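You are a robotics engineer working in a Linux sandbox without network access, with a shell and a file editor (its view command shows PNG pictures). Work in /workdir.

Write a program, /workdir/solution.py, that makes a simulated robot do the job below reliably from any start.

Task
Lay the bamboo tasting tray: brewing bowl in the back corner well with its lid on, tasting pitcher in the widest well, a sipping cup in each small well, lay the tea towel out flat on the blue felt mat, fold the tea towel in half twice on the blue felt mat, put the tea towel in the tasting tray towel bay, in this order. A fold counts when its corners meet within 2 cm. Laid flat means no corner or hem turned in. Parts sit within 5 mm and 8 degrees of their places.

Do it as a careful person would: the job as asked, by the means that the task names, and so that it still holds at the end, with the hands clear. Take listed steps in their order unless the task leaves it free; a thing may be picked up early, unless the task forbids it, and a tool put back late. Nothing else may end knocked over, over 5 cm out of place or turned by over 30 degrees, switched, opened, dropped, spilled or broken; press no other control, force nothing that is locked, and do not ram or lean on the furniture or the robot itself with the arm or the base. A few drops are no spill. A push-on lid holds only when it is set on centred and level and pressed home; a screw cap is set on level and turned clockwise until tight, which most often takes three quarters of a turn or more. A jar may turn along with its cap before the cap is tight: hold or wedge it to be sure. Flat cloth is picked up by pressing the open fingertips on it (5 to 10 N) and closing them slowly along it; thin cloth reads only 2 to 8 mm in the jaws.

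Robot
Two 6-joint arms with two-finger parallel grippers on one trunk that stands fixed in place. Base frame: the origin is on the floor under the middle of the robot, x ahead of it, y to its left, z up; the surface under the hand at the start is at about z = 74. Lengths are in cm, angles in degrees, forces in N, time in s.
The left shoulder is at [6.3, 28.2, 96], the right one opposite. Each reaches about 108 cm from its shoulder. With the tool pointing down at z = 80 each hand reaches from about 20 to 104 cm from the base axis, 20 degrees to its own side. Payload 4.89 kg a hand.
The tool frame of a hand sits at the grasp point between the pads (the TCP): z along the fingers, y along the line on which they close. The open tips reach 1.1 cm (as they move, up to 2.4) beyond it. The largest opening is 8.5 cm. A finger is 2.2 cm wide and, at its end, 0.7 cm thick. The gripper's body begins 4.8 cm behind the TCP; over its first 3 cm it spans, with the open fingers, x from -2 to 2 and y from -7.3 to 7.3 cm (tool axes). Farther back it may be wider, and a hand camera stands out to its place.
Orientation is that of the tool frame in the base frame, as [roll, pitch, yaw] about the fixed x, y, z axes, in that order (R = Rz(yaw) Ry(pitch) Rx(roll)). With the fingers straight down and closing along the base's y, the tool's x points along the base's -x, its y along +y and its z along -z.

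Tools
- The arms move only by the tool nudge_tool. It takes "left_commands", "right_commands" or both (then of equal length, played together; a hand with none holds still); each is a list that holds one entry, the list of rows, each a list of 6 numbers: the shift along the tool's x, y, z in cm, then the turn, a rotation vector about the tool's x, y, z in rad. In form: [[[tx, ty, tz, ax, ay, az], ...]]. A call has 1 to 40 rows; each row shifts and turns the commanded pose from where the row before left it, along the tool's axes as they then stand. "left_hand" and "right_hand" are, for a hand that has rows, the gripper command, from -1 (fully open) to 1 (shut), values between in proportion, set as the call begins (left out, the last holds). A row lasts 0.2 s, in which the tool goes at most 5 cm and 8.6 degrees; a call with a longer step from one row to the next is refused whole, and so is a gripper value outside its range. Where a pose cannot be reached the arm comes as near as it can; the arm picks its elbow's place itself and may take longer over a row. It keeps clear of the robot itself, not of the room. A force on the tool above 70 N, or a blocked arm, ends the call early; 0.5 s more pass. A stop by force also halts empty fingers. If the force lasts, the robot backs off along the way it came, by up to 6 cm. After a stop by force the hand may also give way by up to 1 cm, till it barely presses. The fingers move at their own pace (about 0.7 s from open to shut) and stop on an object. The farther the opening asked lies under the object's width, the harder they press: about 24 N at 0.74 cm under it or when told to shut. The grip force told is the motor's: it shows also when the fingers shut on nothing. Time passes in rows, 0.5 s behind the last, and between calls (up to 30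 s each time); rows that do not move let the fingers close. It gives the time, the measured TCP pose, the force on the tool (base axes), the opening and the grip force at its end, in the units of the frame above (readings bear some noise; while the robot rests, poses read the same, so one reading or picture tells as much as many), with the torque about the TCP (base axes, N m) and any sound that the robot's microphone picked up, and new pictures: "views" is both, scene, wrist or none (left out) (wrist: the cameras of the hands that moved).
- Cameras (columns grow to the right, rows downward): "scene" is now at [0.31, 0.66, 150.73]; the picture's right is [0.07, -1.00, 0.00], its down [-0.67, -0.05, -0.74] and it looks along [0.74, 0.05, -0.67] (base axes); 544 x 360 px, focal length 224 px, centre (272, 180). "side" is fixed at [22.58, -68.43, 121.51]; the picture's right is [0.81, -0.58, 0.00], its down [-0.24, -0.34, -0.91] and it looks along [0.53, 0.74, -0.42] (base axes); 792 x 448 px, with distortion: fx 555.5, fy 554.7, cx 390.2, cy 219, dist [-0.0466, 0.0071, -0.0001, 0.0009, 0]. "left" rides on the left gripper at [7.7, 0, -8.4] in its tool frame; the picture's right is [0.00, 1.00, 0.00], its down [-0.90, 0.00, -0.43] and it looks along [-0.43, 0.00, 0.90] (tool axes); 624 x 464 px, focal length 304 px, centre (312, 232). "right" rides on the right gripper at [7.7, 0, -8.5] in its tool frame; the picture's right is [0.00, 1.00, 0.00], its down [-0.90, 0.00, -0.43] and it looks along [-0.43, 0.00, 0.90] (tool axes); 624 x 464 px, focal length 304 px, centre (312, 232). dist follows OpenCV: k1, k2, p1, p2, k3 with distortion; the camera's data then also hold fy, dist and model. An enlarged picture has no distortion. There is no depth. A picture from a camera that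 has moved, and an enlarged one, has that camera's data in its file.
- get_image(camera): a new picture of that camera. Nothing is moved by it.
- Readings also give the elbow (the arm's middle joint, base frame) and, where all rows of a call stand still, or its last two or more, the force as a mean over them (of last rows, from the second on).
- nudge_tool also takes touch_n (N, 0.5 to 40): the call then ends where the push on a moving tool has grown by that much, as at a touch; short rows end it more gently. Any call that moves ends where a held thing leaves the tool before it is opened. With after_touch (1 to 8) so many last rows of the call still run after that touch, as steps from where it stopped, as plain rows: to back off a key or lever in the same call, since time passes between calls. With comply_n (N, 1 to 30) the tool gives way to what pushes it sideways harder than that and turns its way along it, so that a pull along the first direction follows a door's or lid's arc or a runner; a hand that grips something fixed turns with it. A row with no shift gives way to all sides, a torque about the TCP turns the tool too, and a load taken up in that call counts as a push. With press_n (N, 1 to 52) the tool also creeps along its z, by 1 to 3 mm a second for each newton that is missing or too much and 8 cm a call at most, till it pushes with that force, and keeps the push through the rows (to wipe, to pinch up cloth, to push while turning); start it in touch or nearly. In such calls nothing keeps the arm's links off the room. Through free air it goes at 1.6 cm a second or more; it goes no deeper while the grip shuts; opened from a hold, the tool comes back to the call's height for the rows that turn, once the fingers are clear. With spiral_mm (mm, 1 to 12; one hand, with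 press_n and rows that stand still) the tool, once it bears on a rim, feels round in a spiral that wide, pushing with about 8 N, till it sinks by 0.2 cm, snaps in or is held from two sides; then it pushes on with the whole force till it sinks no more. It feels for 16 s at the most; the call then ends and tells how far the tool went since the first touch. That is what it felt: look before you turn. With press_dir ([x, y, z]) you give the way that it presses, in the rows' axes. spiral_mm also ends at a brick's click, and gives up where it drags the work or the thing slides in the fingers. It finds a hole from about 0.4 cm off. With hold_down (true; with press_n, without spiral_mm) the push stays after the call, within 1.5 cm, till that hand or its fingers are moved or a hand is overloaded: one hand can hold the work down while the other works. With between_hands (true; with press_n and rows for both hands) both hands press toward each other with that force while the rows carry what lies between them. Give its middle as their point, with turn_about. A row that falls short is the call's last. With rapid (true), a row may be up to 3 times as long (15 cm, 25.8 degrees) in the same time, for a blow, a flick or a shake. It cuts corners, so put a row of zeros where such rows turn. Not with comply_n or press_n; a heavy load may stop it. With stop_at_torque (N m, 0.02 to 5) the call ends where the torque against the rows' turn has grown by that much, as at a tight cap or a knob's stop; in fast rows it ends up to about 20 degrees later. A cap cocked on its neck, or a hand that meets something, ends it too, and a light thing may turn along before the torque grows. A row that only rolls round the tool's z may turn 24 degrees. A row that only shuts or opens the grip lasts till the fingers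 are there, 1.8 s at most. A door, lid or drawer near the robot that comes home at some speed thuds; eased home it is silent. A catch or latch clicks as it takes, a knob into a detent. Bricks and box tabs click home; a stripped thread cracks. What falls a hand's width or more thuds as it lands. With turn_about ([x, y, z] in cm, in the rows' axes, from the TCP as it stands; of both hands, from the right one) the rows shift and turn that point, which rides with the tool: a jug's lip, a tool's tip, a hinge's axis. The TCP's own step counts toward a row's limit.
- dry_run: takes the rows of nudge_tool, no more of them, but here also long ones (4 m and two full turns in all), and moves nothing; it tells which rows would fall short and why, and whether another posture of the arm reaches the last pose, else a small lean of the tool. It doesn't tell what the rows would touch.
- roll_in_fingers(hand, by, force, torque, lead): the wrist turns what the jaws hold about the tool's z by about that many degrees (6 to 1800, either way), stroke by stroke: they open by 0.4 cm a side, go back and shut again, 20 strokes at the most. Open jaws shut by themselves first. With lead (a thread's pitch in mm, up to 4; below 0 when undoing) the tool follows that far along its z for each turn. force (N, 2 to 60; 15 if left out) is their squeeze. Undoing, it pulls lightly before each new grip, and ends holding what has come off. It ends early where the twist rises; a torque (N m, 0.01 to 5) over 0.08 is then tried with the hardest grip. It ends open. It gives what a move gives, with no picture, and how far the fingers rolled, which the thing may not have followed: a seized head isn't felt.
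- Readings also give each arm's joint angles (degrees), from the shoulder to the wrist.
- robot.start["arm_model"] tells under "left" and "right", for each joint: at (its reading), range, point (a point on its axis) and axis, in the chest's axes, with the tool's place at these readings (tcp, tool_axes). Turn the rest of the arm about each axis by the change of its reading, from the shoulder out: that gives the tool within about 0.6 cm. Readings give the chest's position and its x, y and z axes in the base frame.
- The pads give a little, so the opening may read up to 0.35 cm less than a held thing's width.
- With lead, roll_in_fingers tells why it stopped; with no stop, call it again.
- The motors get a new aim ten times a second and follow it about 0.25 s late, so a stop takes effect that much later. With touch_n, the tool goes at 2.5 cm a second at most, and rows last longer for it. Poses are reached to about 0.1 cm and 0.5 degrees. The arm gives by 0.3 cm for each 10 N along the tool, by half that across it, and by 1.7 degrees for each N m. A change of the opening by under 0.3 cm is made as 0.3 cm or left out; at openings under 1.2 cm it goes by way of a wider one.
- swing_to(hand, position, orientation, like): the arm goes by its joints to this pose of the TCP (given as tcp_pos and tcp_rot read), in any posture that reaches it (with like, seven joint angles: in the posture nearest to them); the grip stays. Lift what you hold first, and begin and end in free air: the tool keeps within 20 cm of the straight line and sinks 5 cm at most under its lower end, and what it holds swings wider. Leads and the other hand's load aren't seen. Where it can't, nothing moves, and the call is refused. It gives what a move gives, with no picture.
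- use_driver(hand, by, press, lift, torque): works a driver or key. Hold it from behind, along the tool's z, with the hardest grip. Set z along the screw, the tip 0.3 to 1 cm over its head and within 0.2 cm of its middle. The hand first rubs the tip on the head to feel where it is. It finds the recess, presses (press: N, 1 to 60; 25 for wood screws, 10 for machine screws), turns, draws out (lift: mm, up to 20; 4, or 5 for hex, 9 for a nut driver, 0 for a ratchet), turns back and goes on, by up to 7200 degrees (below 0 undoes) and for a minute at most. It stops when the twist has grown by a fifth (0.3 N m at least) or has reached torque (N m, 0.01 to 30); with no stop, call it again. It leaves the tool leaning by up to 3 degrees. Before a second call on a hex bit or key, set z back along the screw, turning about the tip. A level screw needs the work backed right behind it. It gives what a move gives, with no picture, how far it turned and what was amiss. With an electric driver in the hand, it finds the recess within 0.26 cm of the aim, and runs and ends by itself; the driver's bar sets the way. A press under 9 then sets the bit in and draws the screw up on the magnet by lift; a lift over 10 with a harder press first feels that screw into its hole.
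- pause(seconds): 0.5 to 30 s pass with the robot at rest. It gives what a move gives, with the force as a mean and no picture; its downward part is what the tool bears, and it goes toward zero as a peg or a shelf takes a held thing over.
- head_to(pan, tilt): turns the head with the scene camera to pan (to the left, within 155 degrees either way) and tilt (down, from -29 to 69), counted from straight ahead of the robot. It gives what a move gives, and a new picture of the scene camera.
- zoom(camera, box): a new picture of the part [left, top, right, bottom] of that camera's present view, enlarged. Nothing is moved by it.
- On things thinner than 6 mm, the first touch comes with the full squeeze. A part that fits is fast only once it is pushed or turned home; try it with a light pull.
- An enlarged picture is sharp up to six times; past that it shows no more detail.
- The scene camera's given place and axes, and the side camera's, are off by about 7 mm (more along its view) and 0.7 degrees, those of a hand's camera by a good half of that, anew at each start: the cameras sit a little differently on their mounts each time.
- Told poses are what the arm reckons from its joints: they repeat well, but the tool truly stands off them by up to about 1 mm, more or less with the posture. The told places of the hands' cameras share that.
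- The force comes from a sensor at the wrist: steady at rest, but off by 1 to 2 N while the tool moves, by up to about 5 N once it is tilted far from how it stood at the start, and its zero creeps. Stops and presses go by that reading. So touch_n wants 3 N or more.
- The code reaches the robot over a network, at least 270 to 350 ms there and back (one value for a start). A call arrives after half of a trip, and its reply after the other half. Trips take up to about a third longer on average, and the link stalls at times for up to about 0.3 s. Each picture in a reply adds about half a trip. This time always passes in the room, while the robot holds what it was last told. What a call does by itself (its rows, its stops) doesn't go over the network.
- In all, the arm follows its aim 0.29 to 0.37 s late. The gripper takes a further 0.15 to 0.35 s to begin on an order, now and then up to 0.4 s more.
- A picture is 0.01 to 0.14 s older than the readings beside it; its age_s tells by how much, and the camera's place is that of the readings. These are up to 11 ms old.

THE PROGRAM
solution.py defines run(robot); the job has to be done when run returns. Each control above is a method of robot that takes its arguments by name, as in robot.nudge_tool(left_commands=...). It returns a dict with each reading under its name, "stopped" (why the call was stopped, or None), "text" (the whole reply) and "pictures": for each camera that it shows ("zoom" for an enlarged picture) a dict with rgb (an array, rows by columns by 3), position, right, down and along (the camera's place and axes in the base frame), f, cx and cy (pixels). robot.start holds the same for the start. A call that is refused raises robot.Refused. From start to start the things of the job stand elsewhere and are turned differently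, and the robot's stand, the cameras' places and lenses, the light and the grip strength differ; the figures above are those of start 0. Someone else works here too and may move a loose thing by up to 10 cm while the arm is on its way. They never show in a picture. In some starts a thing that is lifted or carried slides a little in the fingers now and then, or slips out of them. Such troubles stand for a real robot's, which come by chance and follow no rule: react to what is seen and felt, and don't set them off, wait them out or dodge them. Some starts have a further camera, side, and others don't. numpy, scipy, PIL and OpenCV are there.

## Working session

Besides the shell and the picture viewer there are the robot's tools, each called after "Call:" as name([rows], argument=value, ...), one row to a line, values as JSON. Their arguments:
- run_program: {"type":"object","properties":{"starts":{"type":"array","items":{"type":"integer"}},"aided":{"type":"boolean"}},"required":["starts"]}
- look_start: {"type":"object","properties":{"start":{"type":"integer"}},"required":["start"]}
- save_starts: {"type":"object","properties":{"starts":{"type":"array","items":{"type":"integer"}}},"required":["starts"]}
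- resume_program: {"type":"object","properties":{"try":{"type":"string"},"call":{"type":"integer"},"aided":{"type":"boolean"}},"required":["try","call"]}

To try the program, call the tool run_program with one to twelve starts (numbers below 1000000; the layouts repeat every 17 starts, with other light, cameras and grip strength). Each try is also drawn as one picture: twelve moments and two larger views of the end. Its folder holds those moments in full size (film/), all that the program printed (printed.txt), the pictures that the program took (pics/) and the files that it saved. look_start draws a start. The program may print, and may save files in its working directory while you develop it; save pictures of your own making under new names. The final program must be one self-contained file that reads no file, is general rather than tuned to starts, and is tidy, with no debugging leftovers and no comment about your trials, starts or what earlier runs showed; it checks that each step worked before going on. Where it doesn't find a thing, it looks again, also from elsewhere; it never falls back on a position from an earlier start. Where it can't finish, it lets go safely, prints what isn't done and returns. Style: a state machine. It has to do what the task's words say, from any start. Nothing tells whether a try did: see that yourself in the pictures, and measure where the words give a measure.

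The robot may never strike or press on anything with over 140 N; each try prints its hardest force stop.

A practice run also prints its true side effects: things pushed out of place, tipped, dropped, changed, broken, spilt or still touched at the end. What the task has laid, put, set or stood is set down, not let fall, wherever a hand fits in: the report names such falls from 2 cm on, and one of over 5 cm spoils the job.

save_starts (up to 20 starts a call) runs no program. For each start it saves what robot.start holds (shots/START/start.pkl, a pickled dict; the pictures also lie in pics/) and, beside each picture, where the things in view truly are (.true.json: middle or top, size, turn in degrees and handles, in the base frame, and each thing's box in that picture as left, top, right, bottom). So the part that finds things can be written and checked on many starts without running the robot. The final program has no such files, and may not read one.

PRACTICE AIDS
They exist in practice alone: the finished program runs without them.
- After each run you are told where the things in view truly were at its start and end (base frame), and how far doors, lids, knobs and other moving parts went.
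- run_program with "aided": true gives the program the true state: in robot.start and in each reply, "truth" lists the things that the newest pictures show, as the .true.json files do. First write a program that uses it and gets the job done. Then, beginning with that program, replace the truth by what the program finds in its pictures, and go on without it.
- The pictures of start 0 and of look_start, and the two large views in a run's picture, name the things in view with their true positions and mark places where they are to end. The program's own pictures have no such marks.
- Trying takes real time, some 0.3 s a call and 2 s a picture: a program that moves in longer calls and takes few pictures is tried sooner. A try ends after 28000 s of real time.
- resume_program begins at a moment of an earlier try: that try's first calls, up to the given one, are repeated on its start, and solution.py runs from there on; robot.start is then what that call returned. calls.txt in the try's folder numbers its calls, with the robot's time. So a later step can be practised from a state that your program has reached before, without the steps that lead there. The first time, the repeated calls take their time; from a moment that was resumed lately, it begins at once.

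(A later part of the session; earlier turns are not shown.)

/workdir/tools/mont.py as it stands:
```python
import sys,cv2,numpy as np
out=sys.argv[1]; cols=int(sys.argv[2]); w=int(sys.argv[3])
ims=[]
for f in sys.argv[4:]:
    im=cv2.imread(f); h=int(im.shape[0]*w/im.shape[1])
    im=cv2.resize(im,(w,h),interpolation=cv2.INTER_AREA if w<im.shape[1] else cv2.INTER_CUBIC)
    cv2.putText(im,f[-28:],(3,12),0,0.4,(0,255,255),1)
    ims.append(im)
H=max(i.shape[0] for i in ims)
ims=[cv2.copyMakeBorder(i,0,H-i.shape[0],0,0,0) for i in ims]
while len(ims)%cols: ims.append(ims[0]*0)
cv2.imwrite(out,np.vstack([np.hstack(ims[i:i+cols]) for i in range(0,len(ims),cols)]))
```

Call:
run_program(starts=[0,1,2,3,4,5,6,7,8,9,10,11], aided=true)

```text
start 0: the program ran to its end; ended at 109 s after 52 calls; force stops 0; side effects: none; picture: runs/016_start0/film.png
truly, at the start (base frame, cm): bamboo tasting tray middle [73.7, 30.3, 75.1], turned -91.0 degrees; brewing bowl middle [91.9, 48.8, 76.4], turned -7.0 degrees; tasting pitcher middle [90.9, 25.2, 76.4], turned -3.0 degrees; sipping cup middle [91.5, 16.2, 75.4], turned 2.0 degrees; sipping cup middle [104.1, 18.1, 75.4], turned -13.0 degrees; brewing bowl lid middle [96.8, 34.3, 75.3], turned 4.0 degrees; tea towel middle [77.4, -31.9, 75.4], its own corners [[80.0, -33.5, 74.1], [85.5, -37.3, 74.1], [72.6, -39.1, 74.1], [66.9, -22.2, 74.7]], 37% lying open; blue felt mat top [81.0, -5.5, 74.4], turned -90.0 degrees; tasting tray towel bay top [73.6, 23.5, 74.6], turned -91.0 degrees; bamboo size sign middle [74.0, -56.0, 80.9], turned -85.0 degrees
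truly, at the end (base frame, cm): bamboo tasting tray middle [73.7, 30.3, 75.1], turned -91.0 degrees; brewing bowl middle [91.9, 48.8, 76.4], turned -7.0 degrees; tasting pitcher middle [90.9, 25.2, 76.4], turned -3.0 degrees; sipping cup middle [91.5, 16.2, 75.4], turned 2.0 degrees; sipping cup middle [104.1, 18.1, 75.4], turned -13.0 degrees; brewing bowl lid middle [96.8, 34.3, 75.3], turned 4.0 degrees; tea towel middle [78.6, -6.8, 74.9], its own corners [[93.9, 5.4, 74.5], [91.1, -16.7, 74.5], [69.8, -14.8, 74.7], [67.7, 7.0, 74.7]], 76% lying open; blue felt mat top [81.0, -5.5, 74.4], turned -90.0 degrees; tasting tray towel bay top [73.6, 23.5, 74.6], turned -91.0 degrees

start 1: the program ran to its end; ended at 185 s after 94 calls; force stops 0; side effects: none; picture: runs/016_start1/film.png
truly, at the start (base frame, cm): bamboo tasting tray middle [72.2, 36.6, 75.1], turned -86.0 degrees; brewing bowl middle [93.8, 48.5, 76.4], turned 17.0 degrees; tasting pitcher middle [94.2, 27.5, 76.4], turned -7.0 degrees; sipping cup middle [89.0, 16.7, 75.4], turned 9.0 degrees; sipping cup middle [104.8, 15.4, 75.4], turned -21.0 degrees; brewing bowl lid middle [96.0, 35.7, 75.3], turned 3.0 degrees; tea towel middle [77.4, -31.9, 75.4], its own corners [[80.0, -33.5, 74.1], [85.5, -37.3, 74.1], [72.6, -39.1, 74.1], [66.9, -22.2, 74.7]], 37% lying open; blue felt mat top [81.0, -5.5, 74.4], turned -90.0 degrees; tasting tray towel bay top [72.7, 29.8, 74.6], turned -86.0 degrees; bamboo size sign middle [74.0, -56.0, 80.9], turned -85.0 degrees; folded green t-shirt middle [74.3, -55.7, 77.1], turned -89.0 degrees; folded green t-shirt middle [75.4, -56.4, 75.0], turned -91.0 degrees
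truly, at the end (base frame, cm): bamboo tasting tray middle [72.2, 36.6, 75.1], turned -86.0 degrees; brewing bowl middle [93.8, 48.5, 76.4], turned 17.0 degrees; tasting pitcher middle [94.2, 27.5, 76.4], turned -7.0 degrees; sipping cup middle [89.0, 16.7, 75.4], turned 9.0 degrees; sipping cup middle [104.8, 15.4, 75.4], turned -21.0 degrees; brewing bowl lid middle [96.0, 35.7, 75.3], turned 3.0 degrees; tea towel middle [80.4, -17.6, 75.3], its own corners [[97.7, -18.3, 74.5], [87.7, -25.7, 74.1], [67.7, -25.0, 74.1], [87.2, -14.4, 74.5]], 45% lying open; blue felt mat top [81.0, -5.5, 74.4], turned -90.0 degrees; tasting tray towel bay top [72.7, 29.8, 74.6], turned -86.0 degrees

start 2: the program ran to its end; ended at 159 s after 74 calls; force stops 0; side effects: none; picture: runs/016_start2/film.png
truly, at the start (base frame, cm): bamboo tasting tray middle [74.0, 32.7, 75.1], turned -86.0 degrees; brewing bowl middle [93.2, 45.3, 76.4], turned 11.0 degrees; tasting pitcher middle [94.6, 27.7, 76.4], turned -10.0 degrees; sipping cup middle [90.8, 19.5, 75.4], turned -14.0 degrees; sipping cup middle [101.0, 17.4, 75.4], turned 21.0 degrees; brewing bowl lid middle [96.8, 35.9, 75.3], turned 2.0 degrees; tea towel middle [77.4, -31.9, 75.4], its own corners [[80.0, -33.5, 74.1], [85.5, -37.3, 74.1], [72.6, -39.1, 74.1], [66.9, -22.2, 74.7]], 37% lying open; blue felt mat top [81.0, -5.5, 74.4], turned -90.0 degrees; tasting tray towel bay top [74.4, 25.9, 74.6], turned -86.0 degrees
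truly, at the end (base frame, cm): bamboo tasting tray middle [74.0, 32.7, 75.1], turned -86.0 degrees; brewing bowl middle [93.2, 45.3, 76.4], turned 11.0 degrees; tasting pitcher middle [94.6, 27.7, 76.4], turned -10.0 degrees; sipping cup middle [90.8, 19.5, 75.4], turned -14.0 degrees; sipping cup middle [101.0, 17.4, 75.4], turned 21.0 degrees; brewing bowl lid middle [96.8, 35.9, 75.3], turned 2.0 degrees; tea towel middle [79.3, -5.5, 74.6], its own corners [[69.7, 8.2, 74.9], [69.9, -19.2, 74.7], [93.2, -19.0, 76.0], [93.4, 8.2, 75.2]], 90% lying open; blue felt mat top [81.0, -5.5, 74.4], turned -90.0 degrees; tasting tray towel bay top [74.4, 25.9, 74.6], turned -86.0 degrees

start 3: the program ran to its end; ended at 192 s after 96 calls; force stops 0; side effects: none; picture: runs/016_start3/film.png
truly, at the start (base frame, cm): bamboo tasting tray middle [72.8, 36.4, 75.1], turned -96.0 degrees; brewing bowl middle [94.2, 49.5, 76.4], turned -22.0 degrees; tasting pitcher middle [92.6, 27.2, 76.4], turned -4.0 degrees; sipping cup middle [91.0, 15.9, 75.4], turned 3.0 degrees; sipping cup middle [103.6, 7.7, 75.4], turned -34.0 degrees; brewing bowl lid middle [95.3, 38.0, 75.3], turned -14.0 degrees; tea towel middle [77.4, -31.9, 75.4], its own corners [[80.0, -33.5, 74.1], [85.5, -37.3, 74.1], [72.6, -39.1, 74.1], [66.9, -22.2, 74.7]], 37% lying open; blue felt mat top [81.0, -5.5, 74.4], turned -90.0 degrees; tasting tray towel bay top [72.1, 29.6, 74.6], turned -96.0 degrees; bamboo size sign middle [74.0, -56.0, 80.9], turned -85.0 degrees; folded green t-shirt middle [74.3, -55.7, 77.1], turned -89.0 degrees; folded green t-shirt middle [75.4, -56.4, 75.0], turned -91.0 degrees
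truly, at the end (base frame, cm): bamboo tasting tray middle [72.8, 36.4, 75.1], turned -96.0 degrees; brewing bowl middle [94.2, 49.5, 76.4], turned -22.0 degrees; tasting pitcher middle [92.6, 27.2, 76.4], turned -4.0 degrees; sipping cup middle [91.0, 15.9, 75.4], turned 3.0 degrees; sipping cup middle [103.6, 7.7, 75.4], turned -34.0 degrees; brewing bowl lid middle [95.3, 38.0, 75.3], turned -14.0 degrees; tea towel middle [82.1, 8.9, 75.6], its own corners [[71.8, 12.2, 75.8], [87.9, -1.7, 74.5], [83.3, 10.1, 74.7], [88.7, 17.7, 74.1]], 39% lying open; blue felt mat top [81.0, -5.5, 74.4], turned -90.0 degrees; tasting tray towel bay top [72.1, 29.6, 74.6], turned -96.0 degrees

start 4: the program ran to its end; ended at 202 s after 102 calls; force stops 0; side effects: none; picture: runs/016_start4/film.png
truly, at the start (base frame, cm): bamboo tasting tray middle [71.6, 35.5, 75.1], turned -88.0 degrees; brewing bowl middle [101.4, 36.8, 76.4], turned -3.0 degrees; tasting pitcher middle [87.8, 26.3, 76.4], turned 12.0 degrees; sipping cup middle [91.0, 16.3, 75.4], turned 5.0 degrees; sipping cup middle [96.4, 24.9, 75.4], turned -22.0 degrees; brewing bowl lid middle [91.4, 40.0, 75.3], turned 3.0 degrees; tea towel middle [77.4, -31.9, 75.4], its own corners [[80.0, -33.5, 74.1], [85.5, -37.3, 74.1], [72.6, -39.1, 74.1], [66.9, -22.2, 74.7]], 37% lying open; blue felt mat top [81.0, -5.5, 74.4], turned -90.0 degrees; tasting tray towel bay top [71.8, 28.7, 74.6], turned -88.0 degrees; bamboo size sign middle [74.0, -56.0, 80.9], turned -85.0 degrees; folded green t-shirt middle [74.3, -55.7, 77.1], turned -89.0 degrees; folded green t-shirt middle [75.4, -56.4, 75.0], turned -91.0 degrees
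truly, at the end (base frame, cm): bamboo tasting tray middle [71.6, 35.5, 75.1], turned -88.0 degrees; brewing bowl middle [101.4, 36.8, 76.4], turned -3.0 degrees; tasting pitcher middle [87.8, 26.3, 76.4], turned 12.0 degrees; sipping cup middle [91.0, 16.3, 75.4], turned 5.0 degrees; sipping cup middle [96.4, 24.9, 75.4], turned -22.0 degrees; brewing bowl lid middle [91.4, 40.0, 75.3], turned 3.0 degrees; tea towel middle [81.9, 6.2, 75.3], its own corners [[66.3, 14.2, 76.8], [89.0, 4.4, 76.2], [85.0, 9.9, 74.5], [91.8, 10.6, 76.5]], 32% lying open; blue felt mat top [81.0, -5.5, 74.4], turned -90.0 degrees; tasting tray towel bay top [71.8, 28.7, 74.6], turned -88.0 degrees

start 5: the program ran to its end; ended at 171 s after 73 calls; force stops 0; side effects: none; picture: runs/016_start5/film.png
truly, at the start (base frame, cm): bamboo tasting tray middle [73.3, 36.4, 75.1], turned -94.0 degrees; brewing bowl middle [97.3, 47.7, 76.4], turned 16.0 degrees; tasting pitcher middle [94.0, 28.0, 76.4], turned 0.0 degrees; sipping cup middle [91.6, 17.1, 75.4], turned 4.0 degrees; sipping cup middle [100.4, 19.0, 75.4], turned 5.0 degrees; brewing bowl lid middle [97.5, 35.9, 75.3], turned 3.0 degrees; tea towel middle [77.4, -31.9, 75.4], its own corners [[80.0, -33.5, 74.1], [85.5, -37.3, 74.1], [72.6, -39.1, 74.1], [66.9, -22.2, 74.7]], 37% lying open; blue felt mat top [81.0, -5.5, 74.4], turned -90.0 degrees; tasting tray towel bay top [72.8, 29.6, 74.6], turned -94.0 degrees
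truly, at the end (base frame, cm): bamboo tasting tray middle [73.3, 36.4, 75.1], turned -94.0 degrees; brewing bowl middle [97.3, 47.7, 76.4], turned 16.0 degrees; tasting pitcher middle [94.0, 28.0, 76.4], turned 0.0 degrees; sipping cup middle [91.6, 17.1, 75.4], turned 4.0 degrees; sipping cup middle [100.4, 19.0, 75.4], turned 5.0 degrees; brewing bowl lid middle [97.5, 35.9, 75.3], turned 3.0 degrees; tea towel middle [78.9, -5.6, 75.1], its own corners [[94.6, 5.9, 74.5], [85.2, -16.8, 74.5], [68.5, -16.2, 74.5], [65.3, 7.1, 74.7]], 76% lying open; blue felt mat top [81.0, -5.5, 74.4], turned -90.0 degrees; tasting tray towel bay top [72.8, 29.6, 74.6], turned -94.0 degrees

start 6: the program ran to its end; ended at 156 s after 74 calls; force stops 0; side effects: none; picture: runs/016_start6/film.png
truly, at the start (base frame, cm): bamboo tasting tray middle [72.8, 34.3, 75.1], turned -91.0 degrees; brewing bowl middle [97.0, 44.5, 76.4], turned -24.0 degrees; tasting pitcher middle [93.6, 26.7, 76.4], turned 4.0 degrees; sipping cup middle [89.1, 18.6, 75.4], turned -23.0 degrees; sipping cup middle [103.5, 18.4, 75.4], turned -5.0 degrees; brewing bowl lid middle [95.8, 35.2, 75.3], turned 4.0 degrees; tea towel middle [77.4, -31.9, 75.4], its own corners [[80.0, -33.5, 74.1], [85.5, -37.3, 74.1], [72.6, -39.1, 74.1], [66.9, -22.2, 74.7]], 37% lying open; blue felt mat top [81.0, -5.5, 74.4], turned -90.0 degrees; tasting tray towel bay top [72.6, 27.5, 74.6], turned -91.0 degrees; bamboo size sign middle [74.0, -56.0, 80.9], turned -85.0 degrees; folded green t-shirt middle [74.3, -55.7, 77.1], turned -89.0 degrees
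truly, at the end (base frame, cm): bamboo tasting tray middle [72.8, 34.3, 75.1], turned -91.0 degrees; brewing bowl middle [97.0, 44.5, 76.4], turned -24.0 degrees; tasting pitcher middle [93.6, 26.7, 76.4], turned 4.0 degrees; sipping cup middle [89.1, 18.6, 75.4], turned -23.0 degrees; sipping cup middle [103.5, 18.4, 75.4], turned -5.0 degrees; brewing bowl lid middle [95.8, 35.2, 75.3], turned 4.0 degrees; tea towel middle [78.7, -5.9, 74.6], its own corners [[69.9, 8.6, 74.6], [71.9, -18.9, 74.7], [91.9, -19.9, 75.9], [93.0, 7.2, 75.3]], 86% lying open; blue felt mat top [81.0, -5.5, 74.4], turned -90.0 degrees; tasting tray towel bay top [72.6, 27.5, 74.6], turned -91.0 degrees

start 7: the program ran to its end; ended at 171 s after 84 calls; force stops 0; side effects: none; picture: runs/016_start7/film.png
truly, at the start (base frame, cm): bamboo tasting tray middle [74.0, 35.4, 75.1], turned -88.0 degrees; brewing bowl middle [92.3, 44.0, 76.4], turned 4.0 degrees; tasting pitcher middle [91.5, 27.5, 76.4], turned -6.0 degrees; sipping cup middle [90.3, 15.4, 75.4], turned -2.0 degrees; sipping cup middle [104.9, 16.1, 75.4], turned 22.0 degrees; brewing bowl lid middle [94.0, 35.7, 75.3], turned -6.0 degrees; tea towel middle [77.4, -31.9, 75.4], its own corners [[80.0, -33.5, 74.1], [85.5, -37.3, 74.1], [72.6, -39.1, 74.1], [66.9, -22.2, 74.7]], 37% lying open; blue felt mat top [81.0, -5.5, 74.4], turned -90.0 degrees; tasting tray towel bay top [74.2, 28.6, 74.6], turned -88.0 degrees
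truly, at the end (base frame, cm): bamboo tasting tray middle [74.0, 35.4, 75.1], turned -88.0 degrees; brewing bowl middle [92.3, 44.0, 76.4], turned 4.0 degrees; tasting pitcher middle [91.5, 27.5, 76.4], turned -6.0 degrees; sipping cup middle [90.3, 15.4, 75.4], turned -2.0 degrees; sipping cup middle [104.9, 16.1, 75.4], turned 22.0 degrees; brewing bowl lid middle [94.0, 35.7, 75.3], turned -6.0 degrees; tea towel middle [78.0, -6.0, 74.7], its own corners [[69.3, 8.7, 74.5], [71.7, -18.6, 74.7], [91.6, -20.1, 76.0], [91.8, 7.4, 74.9]], 84% lying open; blue felt mat top [81.0, -5.5, 74.4], turned -90.0 degrees; tasting tray towel bay top [74.2, 28.6, 74.6], turned -88.0 degrees

start 8: the program ran to its end; ended at 176 s after 84 calls; force stops 0; side effects: none; picture: runs/016_start8/film.png
truly, at the start (base frame, cm): bamboo tasting tray middle [74.0, 32.0, 75.1], turned -90.0 degrees; brewing bowl middle [96.0, 47.1, 76.4], turned -3.0 degrees; tasting pitcher middle [91.9, 27.1, 76.4], turned -2.0 degrees; sipping cup middle [91.3, 14.8, 75.4], turned -3.0 degrees; sipping cup middle [100.4, 12.9, 75.4], turned 26.0 degrees; brewing bowl lid middle [92.5, 35.7, 75.3], turned 27.0 degrees; tea towel middle [77.4, -31.9, 75.4], its own corners [[80.0, -33.5, 74.1], [85.5, -37.3, 74.1], [72.6, -39.1, 74.1], [66.9, -22.2, 74.7]], 37% lying open; blue felt mat top [81.0, -5.5, 74.4], turned -90.0 degrees; tasting tray towel bay top [74.0, 25.2, 74.6], turned -90.0 degrees; bamboo size sign middle [74.0, -56.0, 80.9], turned -85.0 degrees; folded green t-shirt middle [74.3, -55.7, 77.1], turned -89.0 degrees; folded green t-shirt middle [75.4, -56.4, 75.0], turned -91.0 degrees
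truly, at the end (base frame, cm): bamboo tasting tray middle [74.0, 32.0, 75.1], turned -90.0 degrees; brewing bowl middle [96.0, 47.1, 76.4], turned -3.0 degrees; tasting pitcher middle [91.9, 27.1, 76.4], turned -2.0 degrees; sipping cup middle [91.3, 14.8, 75.4], turned -3.0 degrees; sipping cup middle [100.4, 12.9, 75.4], turned 26.0 degrees; brewing bowl lid middle [92.5, 35.7, 75.3], turned 27.0 degrees; tea towel middle [78.8, -5.9, 74.6], its own corners [[70.1, 8.5, 74.6], [71.8, -18.9, 74.7], [91.7, -19.9, 76.0], [93.3, 7.1, 75.5]], 84% lying open; blue felt mat top [81.0, -5.5, 74.4], turned -90.0 degrees; tasting tray towel bay top [74.0, 25.2, 74.6], turned -90.0 degrees

start 9: the program ran to its end; ended at 141 s after 68 calls; force stops 0; side effects: none; picture: runs/016_start9/film.png
truly, at the start (base frame, cm): bamboo tasting tray middle [74.6, 33.8, 75.1], turned -89.0 degrees; brewing bowl middle [97.5, 47.7, 76.4], turned -1.0 degrees; tasting pitcher middle [94.3, 27.3, 76.4], turned -4.0 degrees; sipping cup middle [91.3, 14.4, 75.4], turned -11.0 degrees; sipping cup middle [101.4, 19.7, 75.4], turned -2.0 degrees; brewing bowl lid middle [91.2, 39.7, 75.3], turned 1.0 degrees; tea towel middle [77.4, -31.9, 75.4], its own corners [[80.0, -33.5, 74.1], [85.5, -37.3, 74.1], [72.6, -39.1, 74.1], [66.9, -22.2, 74.7]], 37% lying open; blue felt mat top [81.0, -5.5, 74.4], turned -90.0 degrees; tasting tray towel bay top [74.7, 27.0, 74.6], turned -89.0 degrees
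truly, at the end (base frame, cm): bamboo tasting tray middle [74.6, 33.8, 75.1], turned -89.0 degrees; brewing bowl middle [97.5, 47.7, 76.4], turned -1.0 degrees; tasting pitcher middle [94.3, 27.3, 76.4], turned -4.0 degrees; sipping cup middle [91.3, 14.4, 75.4], turned -11.0 degrees; sipping cup middle [101.4, 19.7, 75.4], turned -2.0 degrees; brewing bowl lid middle [91.2, 39.7, 75.3], turned 1.0 degrees; tea towel middle [75.0, -5.9, 74.8], its own corners [[70.4, 8.1, 76.6], [70.6, -18.1, 74.7], [87.5, -20.1, 74.5], [87.7, 7.5, 74.5]], 72% lying open; blue felt mat top [81.0, -5.5, 74.4], turned -90.0 degrees; tasting tray towel bay top [74.7, 27.0, 74.6], turned -89.0 degrees

start 10: the program ran to its end; ended at 150 s after 68 calls; force stops 0; side effects: none; picture: runs/016_start10/film.png
truly, at the start (base frame, cm): bamboo tasting tray middle [72.3, 32.0, 75.1], turned -94.0 degrees; brewing bowl middle [94.5, 45.7, 76.4], turned 5.0 degrees; tasting pitcher middle [90.5, 24.4, 76.4], turned -9.0 degrees; sipping cup middle [89.6, 16.9, 75.4], turned -2.0 degrees; sipping cup middle [99.0, 15.8, 75.4], turned 11.0 degrees; brewing bowl lid middle [96.7, 35.4, 75.3], turned -15.0 degrees; tea towel middle [77.4, -31.9, 75.4], its own corners [[80.0, -33.5, 74.1], [85.5, -37.3, 74.1], [72.6, -39.1, 74.1], [66.9, -22.2, 74.7]], 37% lying open; blue felt mat top [81.0, -5.5, 74.4], turned -90.0 degrees; tasting tray towel bay top [71.8, 25.2, 74.6], turned -94.0 degrees
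truly, at the end (base frame, cm): bamboo tasting tray middle [72.3, 32.0, 75.1], turned -94.0 degrees; brewing bowl middle [94.5, 45.7, 76.4], turned 5.0 degrees; tasting pitcher middle [90.5, 24.4, 76.4], turned -9.0 degrees; sipping cup middle [89.6, 16.9, 75.4], turned -2.0 degrees; sipping cup middle [99.0, 15.8, 75.4], turned 11.0 degrees; brewing bowl lid middle [96.7, 35.4, 75.3], turned -15.0 degrees; tea towel middle [79.3, -6.1, 74.9], its own corners [[65.6, 6.7, 76.7], [91.2, 5.8, 74.5], [91.3, -21.2, 74.5], [65.7, -17.9, 76.7]], 83% lying open; blue felt mat top [81.0, -5.5, 74.4], turned -90.0 degrees; tasting tray towel bay top [71.8, 25.2, 74.6], turned -94.0 degrees

start 11: the program ran to its end; ended at 146 s after 70 calls; force stops 0; side effects: none; picture: runs/016_start11/film.png
truly, at the start (base frame, cm): bamboo tasting tray middle [73.4, 36.6, 75.1], turned -89.0 degrees; brewing bowl middle [98.4, 43.9, 76.4], turned 2.0 degrees; tasting pitcher middle [94.1, 27.2, 76.4], turned -5.0 degrees; sipping cup middle [90.1, 15.4, 75.4], turned -16.0 degrees; sipping cup middle [102.1, 9.8, 75.4], turned -13.0 degrees; brewing bowl lid middle [90.5, 35.5, 75.3], turned 1.0 degrees; tea towel middle [77.4, -31.9, 75.4], its own corners [[80.0, -33.5, 74.1], [85.5, -37.3, 74.1], [72.6, -39.1, 74.1], [66.9, -22.2, 74.7]], 37% lying open; blue felt mat top [81.0, -5.5, 74.4], turned -90.0 degrees; tasting tray towel bay top [73.6, 29.8, 74.6], turned -89.0 degrees; bamboo size sign middle [74.0, -56.0, 80.9], turned -85.0 degrees; folded green t-shirt middle [74.3, -55.7, 77.1], turned -89.0 degrees; folded green t-shirt middle [75.4, -56.4, 75.0], turned -91.0 degrees
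truly, at the end (base frame, cm): bamboo tasting tray middle [73.4, 36.6, 75.1], turned -89.0 degrees; brewing bowl middle [98.4, 43.9, 76.4], turned 2.0 degrees; tasting pitcher middle [94.1, 27.2, 76.4], turned -5.0 degrees; sipping cup middle [90.1, 15.4, 75.4], turned -16.0 degrees; sipping cup middle [102.1, 9.8, 75.4], turned -13.0 degrees; brewing bowl lid middle [90.5, 35.5, 75.3], turned 1.0 degrees; tea towel middle [73.6, -7.4, 74.9], its own corners [[69.0, 7.7, 75.5], [72.7, -11.6, 75.3], [82.8, -19.1, 74.7], [89.5, 1.0, 74.5]], 62% lying open; blue felt mat top [81.0, -5.5, 74.4], turned -90.0 degrees; tasting tray towel bay top [73.6, 29.8, 74.6], turned -89.0 degrees
```

```bash
cd /workdir && for s in 0 1 2 3 4 5 6 7 8 9 10 11; do echo "== $s"; grep -E "VARIANT|PLAN|PINCH|RESQ|LOST|FAILP|HANG|free" runs/016_start$s/log.txt | cut -c1-230; done; python tools/mont.py out/m.png 6 330 $(for s in 0 1 2 3 4 5 6 7 8 9 10 11; do ls runs/016_start$s/v_*it1*.png runs/016_start$s/v_*it2*.png 2>/dev/null; done); ls runs/016_start2
```

```text
== 0
VARIANT 0 0 3.6
PLAN 5.022651936659224 106.7421731221974 {'left': (array([ 70.01, -23.13,  76.66]), 287), 'right': (array([ 75.16, -40.27,  76.26]), 107)}
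PINCH left 0.2 23.6
PINCH right 0.41 7.2
free True
HANG 21.515975113920724 [[76.5, 2.8, 80.0], [81.2, -19.5, 84.4], [78.1, -15.1, 104.0], [77.2, 7.4, 103.9]] [ 77.86   6.01 105.31] [ 77.96 -17.08 105.44] 0.2 24.1 0.35 6.6
free True
PLAN inf None None
== 1
VARIANT 1 0 3.6
PLAN 4.955878799225208 106.5195931515052 {'left': (array([ 70.2 , -23.21,  76.66]), 287), 'right': (array([ 75.24, -40.18,  76.26]), 107)}
PINCH left 0.07 0.2
RESQ 1 0.07 0.2 -> 0.07 0.1
PINCH right 0.31 20.3
free True
LOST stopped in row 3 (left hand): the held thing left the tool; 
PLAN 5.483519357380187 108.27839501202182 {'left': (array([ 69.55, -24.07,  76.26]), 288), 'right': (array([ 74.18, -38.1 ,  76.26]), 108)}
PINCH left 0.12 2.2
RESQ 1 0.12 2.2 -> 0.12 1.6
PINCH right 0.29 7.5
RESQ 1 0.29 7.5 -> 0.29 6.7
free True
HANG 29.719487093569146 [[80.0, -17.2, 76.2], [84.8, -20.7, 85.8], [77.0, -24.0, 104.4], [76.4, -19.9, 86.4]] [ 77.92   9.32 105.38] [ 77.93 -20.28 105.36] 0.05 0.0 0.29 6.7
free True
== 2
VARIANT 2 0 3.6
PLAN 4.9163207025837945 106.38773567527933 {'left': (array([ 70.02, -23.13,  76.66]), 286), 'right': (array([ 75.07, -40.29,  76.26]), 106)}
PINCH left 0.23 8.3
RESQ 2 0.23 8.3 -> 0.2 35.8
PINCH right 0.27 35.8
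free True
HANG 21.173004728237686 [[77.0, 3.0, 80.4], [80.9, -20.3, 84.7], [78.0, -15.2, 104.0], [77.2, 7.2, 104.0]] [ 77.9    6.05 105.45] [ 77.98 -16.99 105.38] 0.2 36.2 0.27 35.7
free True
PLAN 13.989116817619252 83.36961463266347 {'left': (array([90.96,  4.34, 76.84]), 263), 'right': (array([ 88.17, -19.65,  76.66]), 83)}
PINCH left 0.23 16.4
PINCH right 0.27 13.2
free True
HANG 24.180984382405644 [[79.3, 8.4, 104.7], [78.3, -19.4, 103.8], [80.5, -16.9, 81.3], [78.7, 7.9, 80.4]] [ 78.01   6.85 105.39] [ 78.05 -17.86 105.41] 0.23 16.2 0.27 13.0
free True
== 3
VARIANT 0 45 3.6
PLAN 5.318453095297907 107.7281741384142 {'left': (array([ 70.01, -23.56,  76.66]), 333), 'right': (array([ 75.05, -39.34,  76.26]), 63)}
PINCH left 0.21 30.8
PINCH right 0.33 8.5
free True
HANG 19.071418625505984 [[79.6, 3.4, 82.0], [82.3, -20.9, 86.8], [76.7, -14.9, 103.9], [75.3, 6.0, 105.7]] [ 77.99   4.82 105.35] [ 77.99 -15.59 105.38] 0.21 30.3 0.33 8.5
free True
PLAN 4.6061709683529015 74.646096772157 {'left': (array([89.75,  5.61, 76.66]), 210), 'right': (array([ 84.21, -14.58,  76.66]), 120)}
PINCH left 0.24 12.3
PINCH right 0.15 2.9
free True
HANG 32.62038766254689 [[80.5, 12.4, 106.5], [77.7, 4.6, 82.1], [76.9, 10.8, 74.6], [76.5, 15.5, 82.5]] [ 77.95  10.87 105.36] [ 78.   -21.74 105.42] 0.24 12.3 0.03 0.0
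free True
== 4
VARIANT 1 45 3.6
PLAN 5.244213561575623 107.48071187191876 {'left': (array([ 70.05, -23.51,  76.66]), 332), 'right': (array([ 75.03, -39.31,  76.26]), 62)}
PINCH left 0.19 23.6
PINCH right 0.31 7.7
RESQ 1 0.31 7.7 -> 0.31 7.9
free True
HANG 18.555759139614345 [[77.5, 2.3, 82.3], [85.9, -15.5, 87.1], [77.2, -15.7, 104.1], [75.4, 6.2, 105.8]] [ 78.08   4.82 105.53] [ 78.08 -15.53 105.44] 0.19 23.9 0.31 7.6
free True
PLAN 8.079177990611484 76.40274405602275 {'left': (array([89.58,  2.62, 76.73]), 211), 'right': (array([ 85.11, -16.35,  76.66]), 121)}
PINCH left 0.25 9.3
RESQ 1 0.25 9.3 -> 0.25 9.3
PINCH right 0.12 4.4
RESQ 1 0.12 4.4 -> 0.12 4.7
free True
HANG 31.362011254118293 [[80.6, 13.6, 104.6], [80.8, 8.7, 83.9], [73.4, 5.8, 74.5], [74.1, 9.8, 80.3]] [ 78.09  10.34 105.37] [ 78.02 -21.06 105.38] 0.25 9.2 0.0 19.7
free True
== 5
VARIANT 2 45 3.6
PLAN 7.043831412384058 106.8127713746137 {'left': (array([ 69.87, -23.69,  76.7 ]), 332), 'right': (array([ 74.87, -40.06,  76.26]), 62)}
PINCH left 0.19 5.1
RESQ 2 0.19 5.1 -> 0.13 30.0
PINCH right 0.32 5.9
RESQ 2 0.32 5.9 -> 0.29 28.2
free True
HANG 18.08660398092703 [[79.6, 1.0, 79.7], [84.5, -17.7, 86.5], [77.6, -15.3, 103.8], [75.9, 5.4, 107.0]] [ 78.14   4.25 105.39] [ 78.05 -15.19 105.44] 0.13 29.9 0.29 28.1
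free True
PLAN 43.17728290607897 -179.40905697973662 {'left': (array([67.92,  3.14, 76.66]), -44), 'right': (array([92.16,  2.95, 76.88]), -134)}
PINCH left 0.0 11.9
RESQ 2 0.0 11.9 -> 0.0 24.6
PINCH right 0.24 7.0
RESQ 2 0.24 7.0 -> 0.19 30.7
FAILPINCH
== 6
VARIANT 0 0 4.6
PLAN 4.795574322359165 105.98524489528508 {'left': (array([ 70.57, -23.02,  76.52]), 286), 'right': (array([ 75.5 , -40.24,  76.12]), 106)}
PINCH left 0.2 42.4
PINCH right 0.36 14.0
free True
HANG 24.48911214794097 [[76.3, 3.4, 82.1], [82.6, -20.1, 86.2], [79.1, -14.6, 104.2], [76.9, 7.0, 102.5]] [ 78.05   7.02 105.37] [ 78.07 -17.89 105.36] 0.2 42.7 0.36 14.4
free True
PLAN 2.3913364498351086 82.02887850054962 {'left': (array([89.04,  4.45, 76.52]), 262), 'right': (array([ 85.74, -19.14,  76.52]), 82)}
PINCH left 0.24 14.1
PINCH right 0.27 7.9
free True
HANG 24.286271898530227 [[78.7, 8.7, 103.9], [78.4, -19.1, 102.3], [80.9, -17.5, 82.7], [78.1, 6.4, 80.1]] [ 78.03   6.98 105.38] [ 78.06 -17.85 105.36] 0.24 14.2 0.27 7.8
free True
== 7
VARIANT 1 0 4.6
PLAN 5.013178700709112 106.71059282311822 {'left': (array([ 70.39, -23.07,  76.52]), 287), 'right': (array([ 75.53, -40.21,  76.12]), 107)}
PINCH left 0.29 2.5
RESQ 1 0.29 2.5 -> 0.29 1.9
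PINCH right 0.35 23.7
free True
HANG 21.076483931345006 [[76.8, 4.3, 82.3], [77.7, -18.3, 84.9], [77.5, -14.9, 103.8], [77.0, 6.2, 102.8]] [ 77.94   5.29 105.41] [ 77.94 -16.49 105.4 ] 0.23 24.0 0.35 24.1
free True
PLAN 4.9384204568769645 73.53860132298894 {'left': (array([88.4 ,  6.23, 76.52]), 254), 'right': (array([ 82.38, -14.17,  76.52]), 74)}
PINCH left 0.23 23.8
PINCH right 0.29 4.1
RESQ 1 0.29 4.1 -> 0.29 4.2
free True
HANG 25.953767516746026 [[78.6, 9.3, 104.3], [78.2, -18.5, 102.3], [81.0, -17.3, 82.4], [78.5, 7.2, 81.6]] [ 77.91   7.64 105.46] [ 77.92 -18.76 105.35] 0.23 23.7 0.29 4.1
free True
== 8
VARIANT 2 0 4.6
PLAN 4.942866519331287 106.47622173110429 {'left': (array([ 70.49, -22.94,  76.52]), 286), 'right': (array([ 75.59, -40.19,  76.12]), 106)}
PINCH left 0.29 4.3
RESQ 2 0.29 4.3 -> 0.25 26.1
PINCH right 0.4 8.0
RESQ 2 0.4 8.0 -> 0.36 18.6
free True
HANG 23.226957405897668 [[76.6, 3.4, 82.1], [83.4, -20.9, 86.6], [78.2, -15.2, 103.6], [77.0, 6.8, 102.6]] [ 77.98   6.87 105.39] [ 78.05 -17.91 105.44] 0.25 25.5 0.36 18.6
free True
PLAN 2.0580417423937205 83.13986085868761 {'left': (array([88.83,  4.07, 76.52]), 263), 'right': (array([ 85.98, -19.6 ,  76.52]), 83)}
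PINCH left 0.29 5.6
RESQ 2 0.29 5.6 -> 0.25 26.1
PINCH right 0.29 5.5
RESQ 2 0.29 5.5 -> 0.25 25.9
free True
HANG 23.613343671189597 [[78.9, 8.7, 104.1], [78.8, -19.1, 102.3], [80.1, -17.1, 82.2], [78.5, 6.6, 80.2]] [ 78.01   6.84 105.36] [ 78.03 -17.9  105.41] 0.25 25.6 0.25 26.1
free True
== 9
VARIANT 0 45 4.6
PLAN 4.934237569375618 106.44745571867324 {'left': (array([ 69.98, -23.65,  76.52]), 331), 'right': (array([ 74.75, -39.81,  76.12]), 61)}
PINCH left 0.21 30.7
PINCH right 0.87 30.1
free True
HANG 18.166156270066395 [[80.0, 2.4, 82.0], [87.0, -19.3, 87.5], [77.3, -14.5, 104.7], [75.2, 5.4, 105.7]] [ 78.03   4.05 105.42] [ 77.96 -15.03 105.39] 0.21 30.9 0.92 30.5
free True
PLAN 7.7512013925729555 77.49599535808939 {'left': (array([90.24,  4.51, 76.6 ]), 212), 'right': (array([ 85.69, -16.52,  76.52]), 122)}
PINCH left 0.23 13.2
PINCH right 0.21 31.0
free True
HANG 22.067282585262312 [[80.1, 8.3, 106.6], [78.7, -18.2, 102.8], [79.4, -15.9, 84.8], [75.2, 7.3, 83.4]] [ 78.04   5.81 105.41] [ 78.05 -16.69 105.4 ] 0.23 13.3 0.21 30.9
free True
== 10
VARIANT 1 45 4.6
PLAN 6.97554537381604 106.58515124605364 {'left': (array([ 69.89, -23.71,  76.56]), 332), 'right': (array([ 74.8 , -40.01,  76.12]), 62)}
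PINCH left 0.15 43.2
PINCH right 0.29 26.2
free True
HANG 18.691269018972484 [[79.0, 2.4, 81.8], [82.8, -20.2, 87.0], [77.9, -15.3, 104.1], [75.2, 5.4, 105.9]] [ 77.94   4.04 105.42] [ 77.98 -15.29 105.34] 0.15 42.9 0.29 26.2
free True
PLAN 28.017084598667754 3.276384671107303 {'left': (array([90.25,  5.43, 76.56]), 228), 'right': (array([67.69,  4.19, 76.52]), -42)}
PINCH left 0.25 43.1
PINCH right 0.25 16.4
free True
HANG 19.938995066461942 [[75.6, 8.0, 107.3], [79.2, 7.1, 84.0], [78.0, -18.8, 82.7], [76.0, -19.2, 107.0]] [ 77.95   5.84 105.46] [ 77.99 -17.16 105.44] 0.25 43.1 0.25 16.8
free True
== 11
VARIANT 2 45 4.6
PLAN 4.900880957496045 106.33626985832015 {'left': (array([ 69.88, -23.72,  76.52]), 331), 'right': (array([ 74.65, -39.98,  76.12]), 61)}
PINCH left 0.2 19.8
PINCH right 1.01 16.9
free True
HANG 18.777902284869587 [[79.7, 2.9, 82.1], [86.0, -19.3, 86.8], [76.8, -15.3, 103.9], [75.3, 5.7, 105.8]] [ 77.93   4.09 105.42] [ 77.91 -15.15 105.34] 0.2 20.0 1.01 16.8
free True
PLAN 11.215508000538325 72.61497333153922 {'left': (array([90.26,  3.01, 76.63]), 208), 'right': (array([ 84.89, -14.66,  76.52]), 118)}
PINCH left 0.27 9.2
RESQ 2 0.27 9.2 -> 0.23 20.1
PINCH right 0.27 20.0
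free True
HANG 18.86919047177332 [[80.0, 6.6, 106.2], [78.7, -14.3, 100.3], [74.7, -18.0, 88.4], [74.2, 0.6, 81.6]] [ 77.92   4.29 105.41] [ 77.94 -15.28 105.39] 0.23 19.7 0.27 20.1
free True
calls.txt
film
film.png
log.txt
pics
printed.txt
s_048_hang.png
s_068_hang.png
solution.py
v_026_it0.png
v_054_it1.png
v_074_it2.png
```

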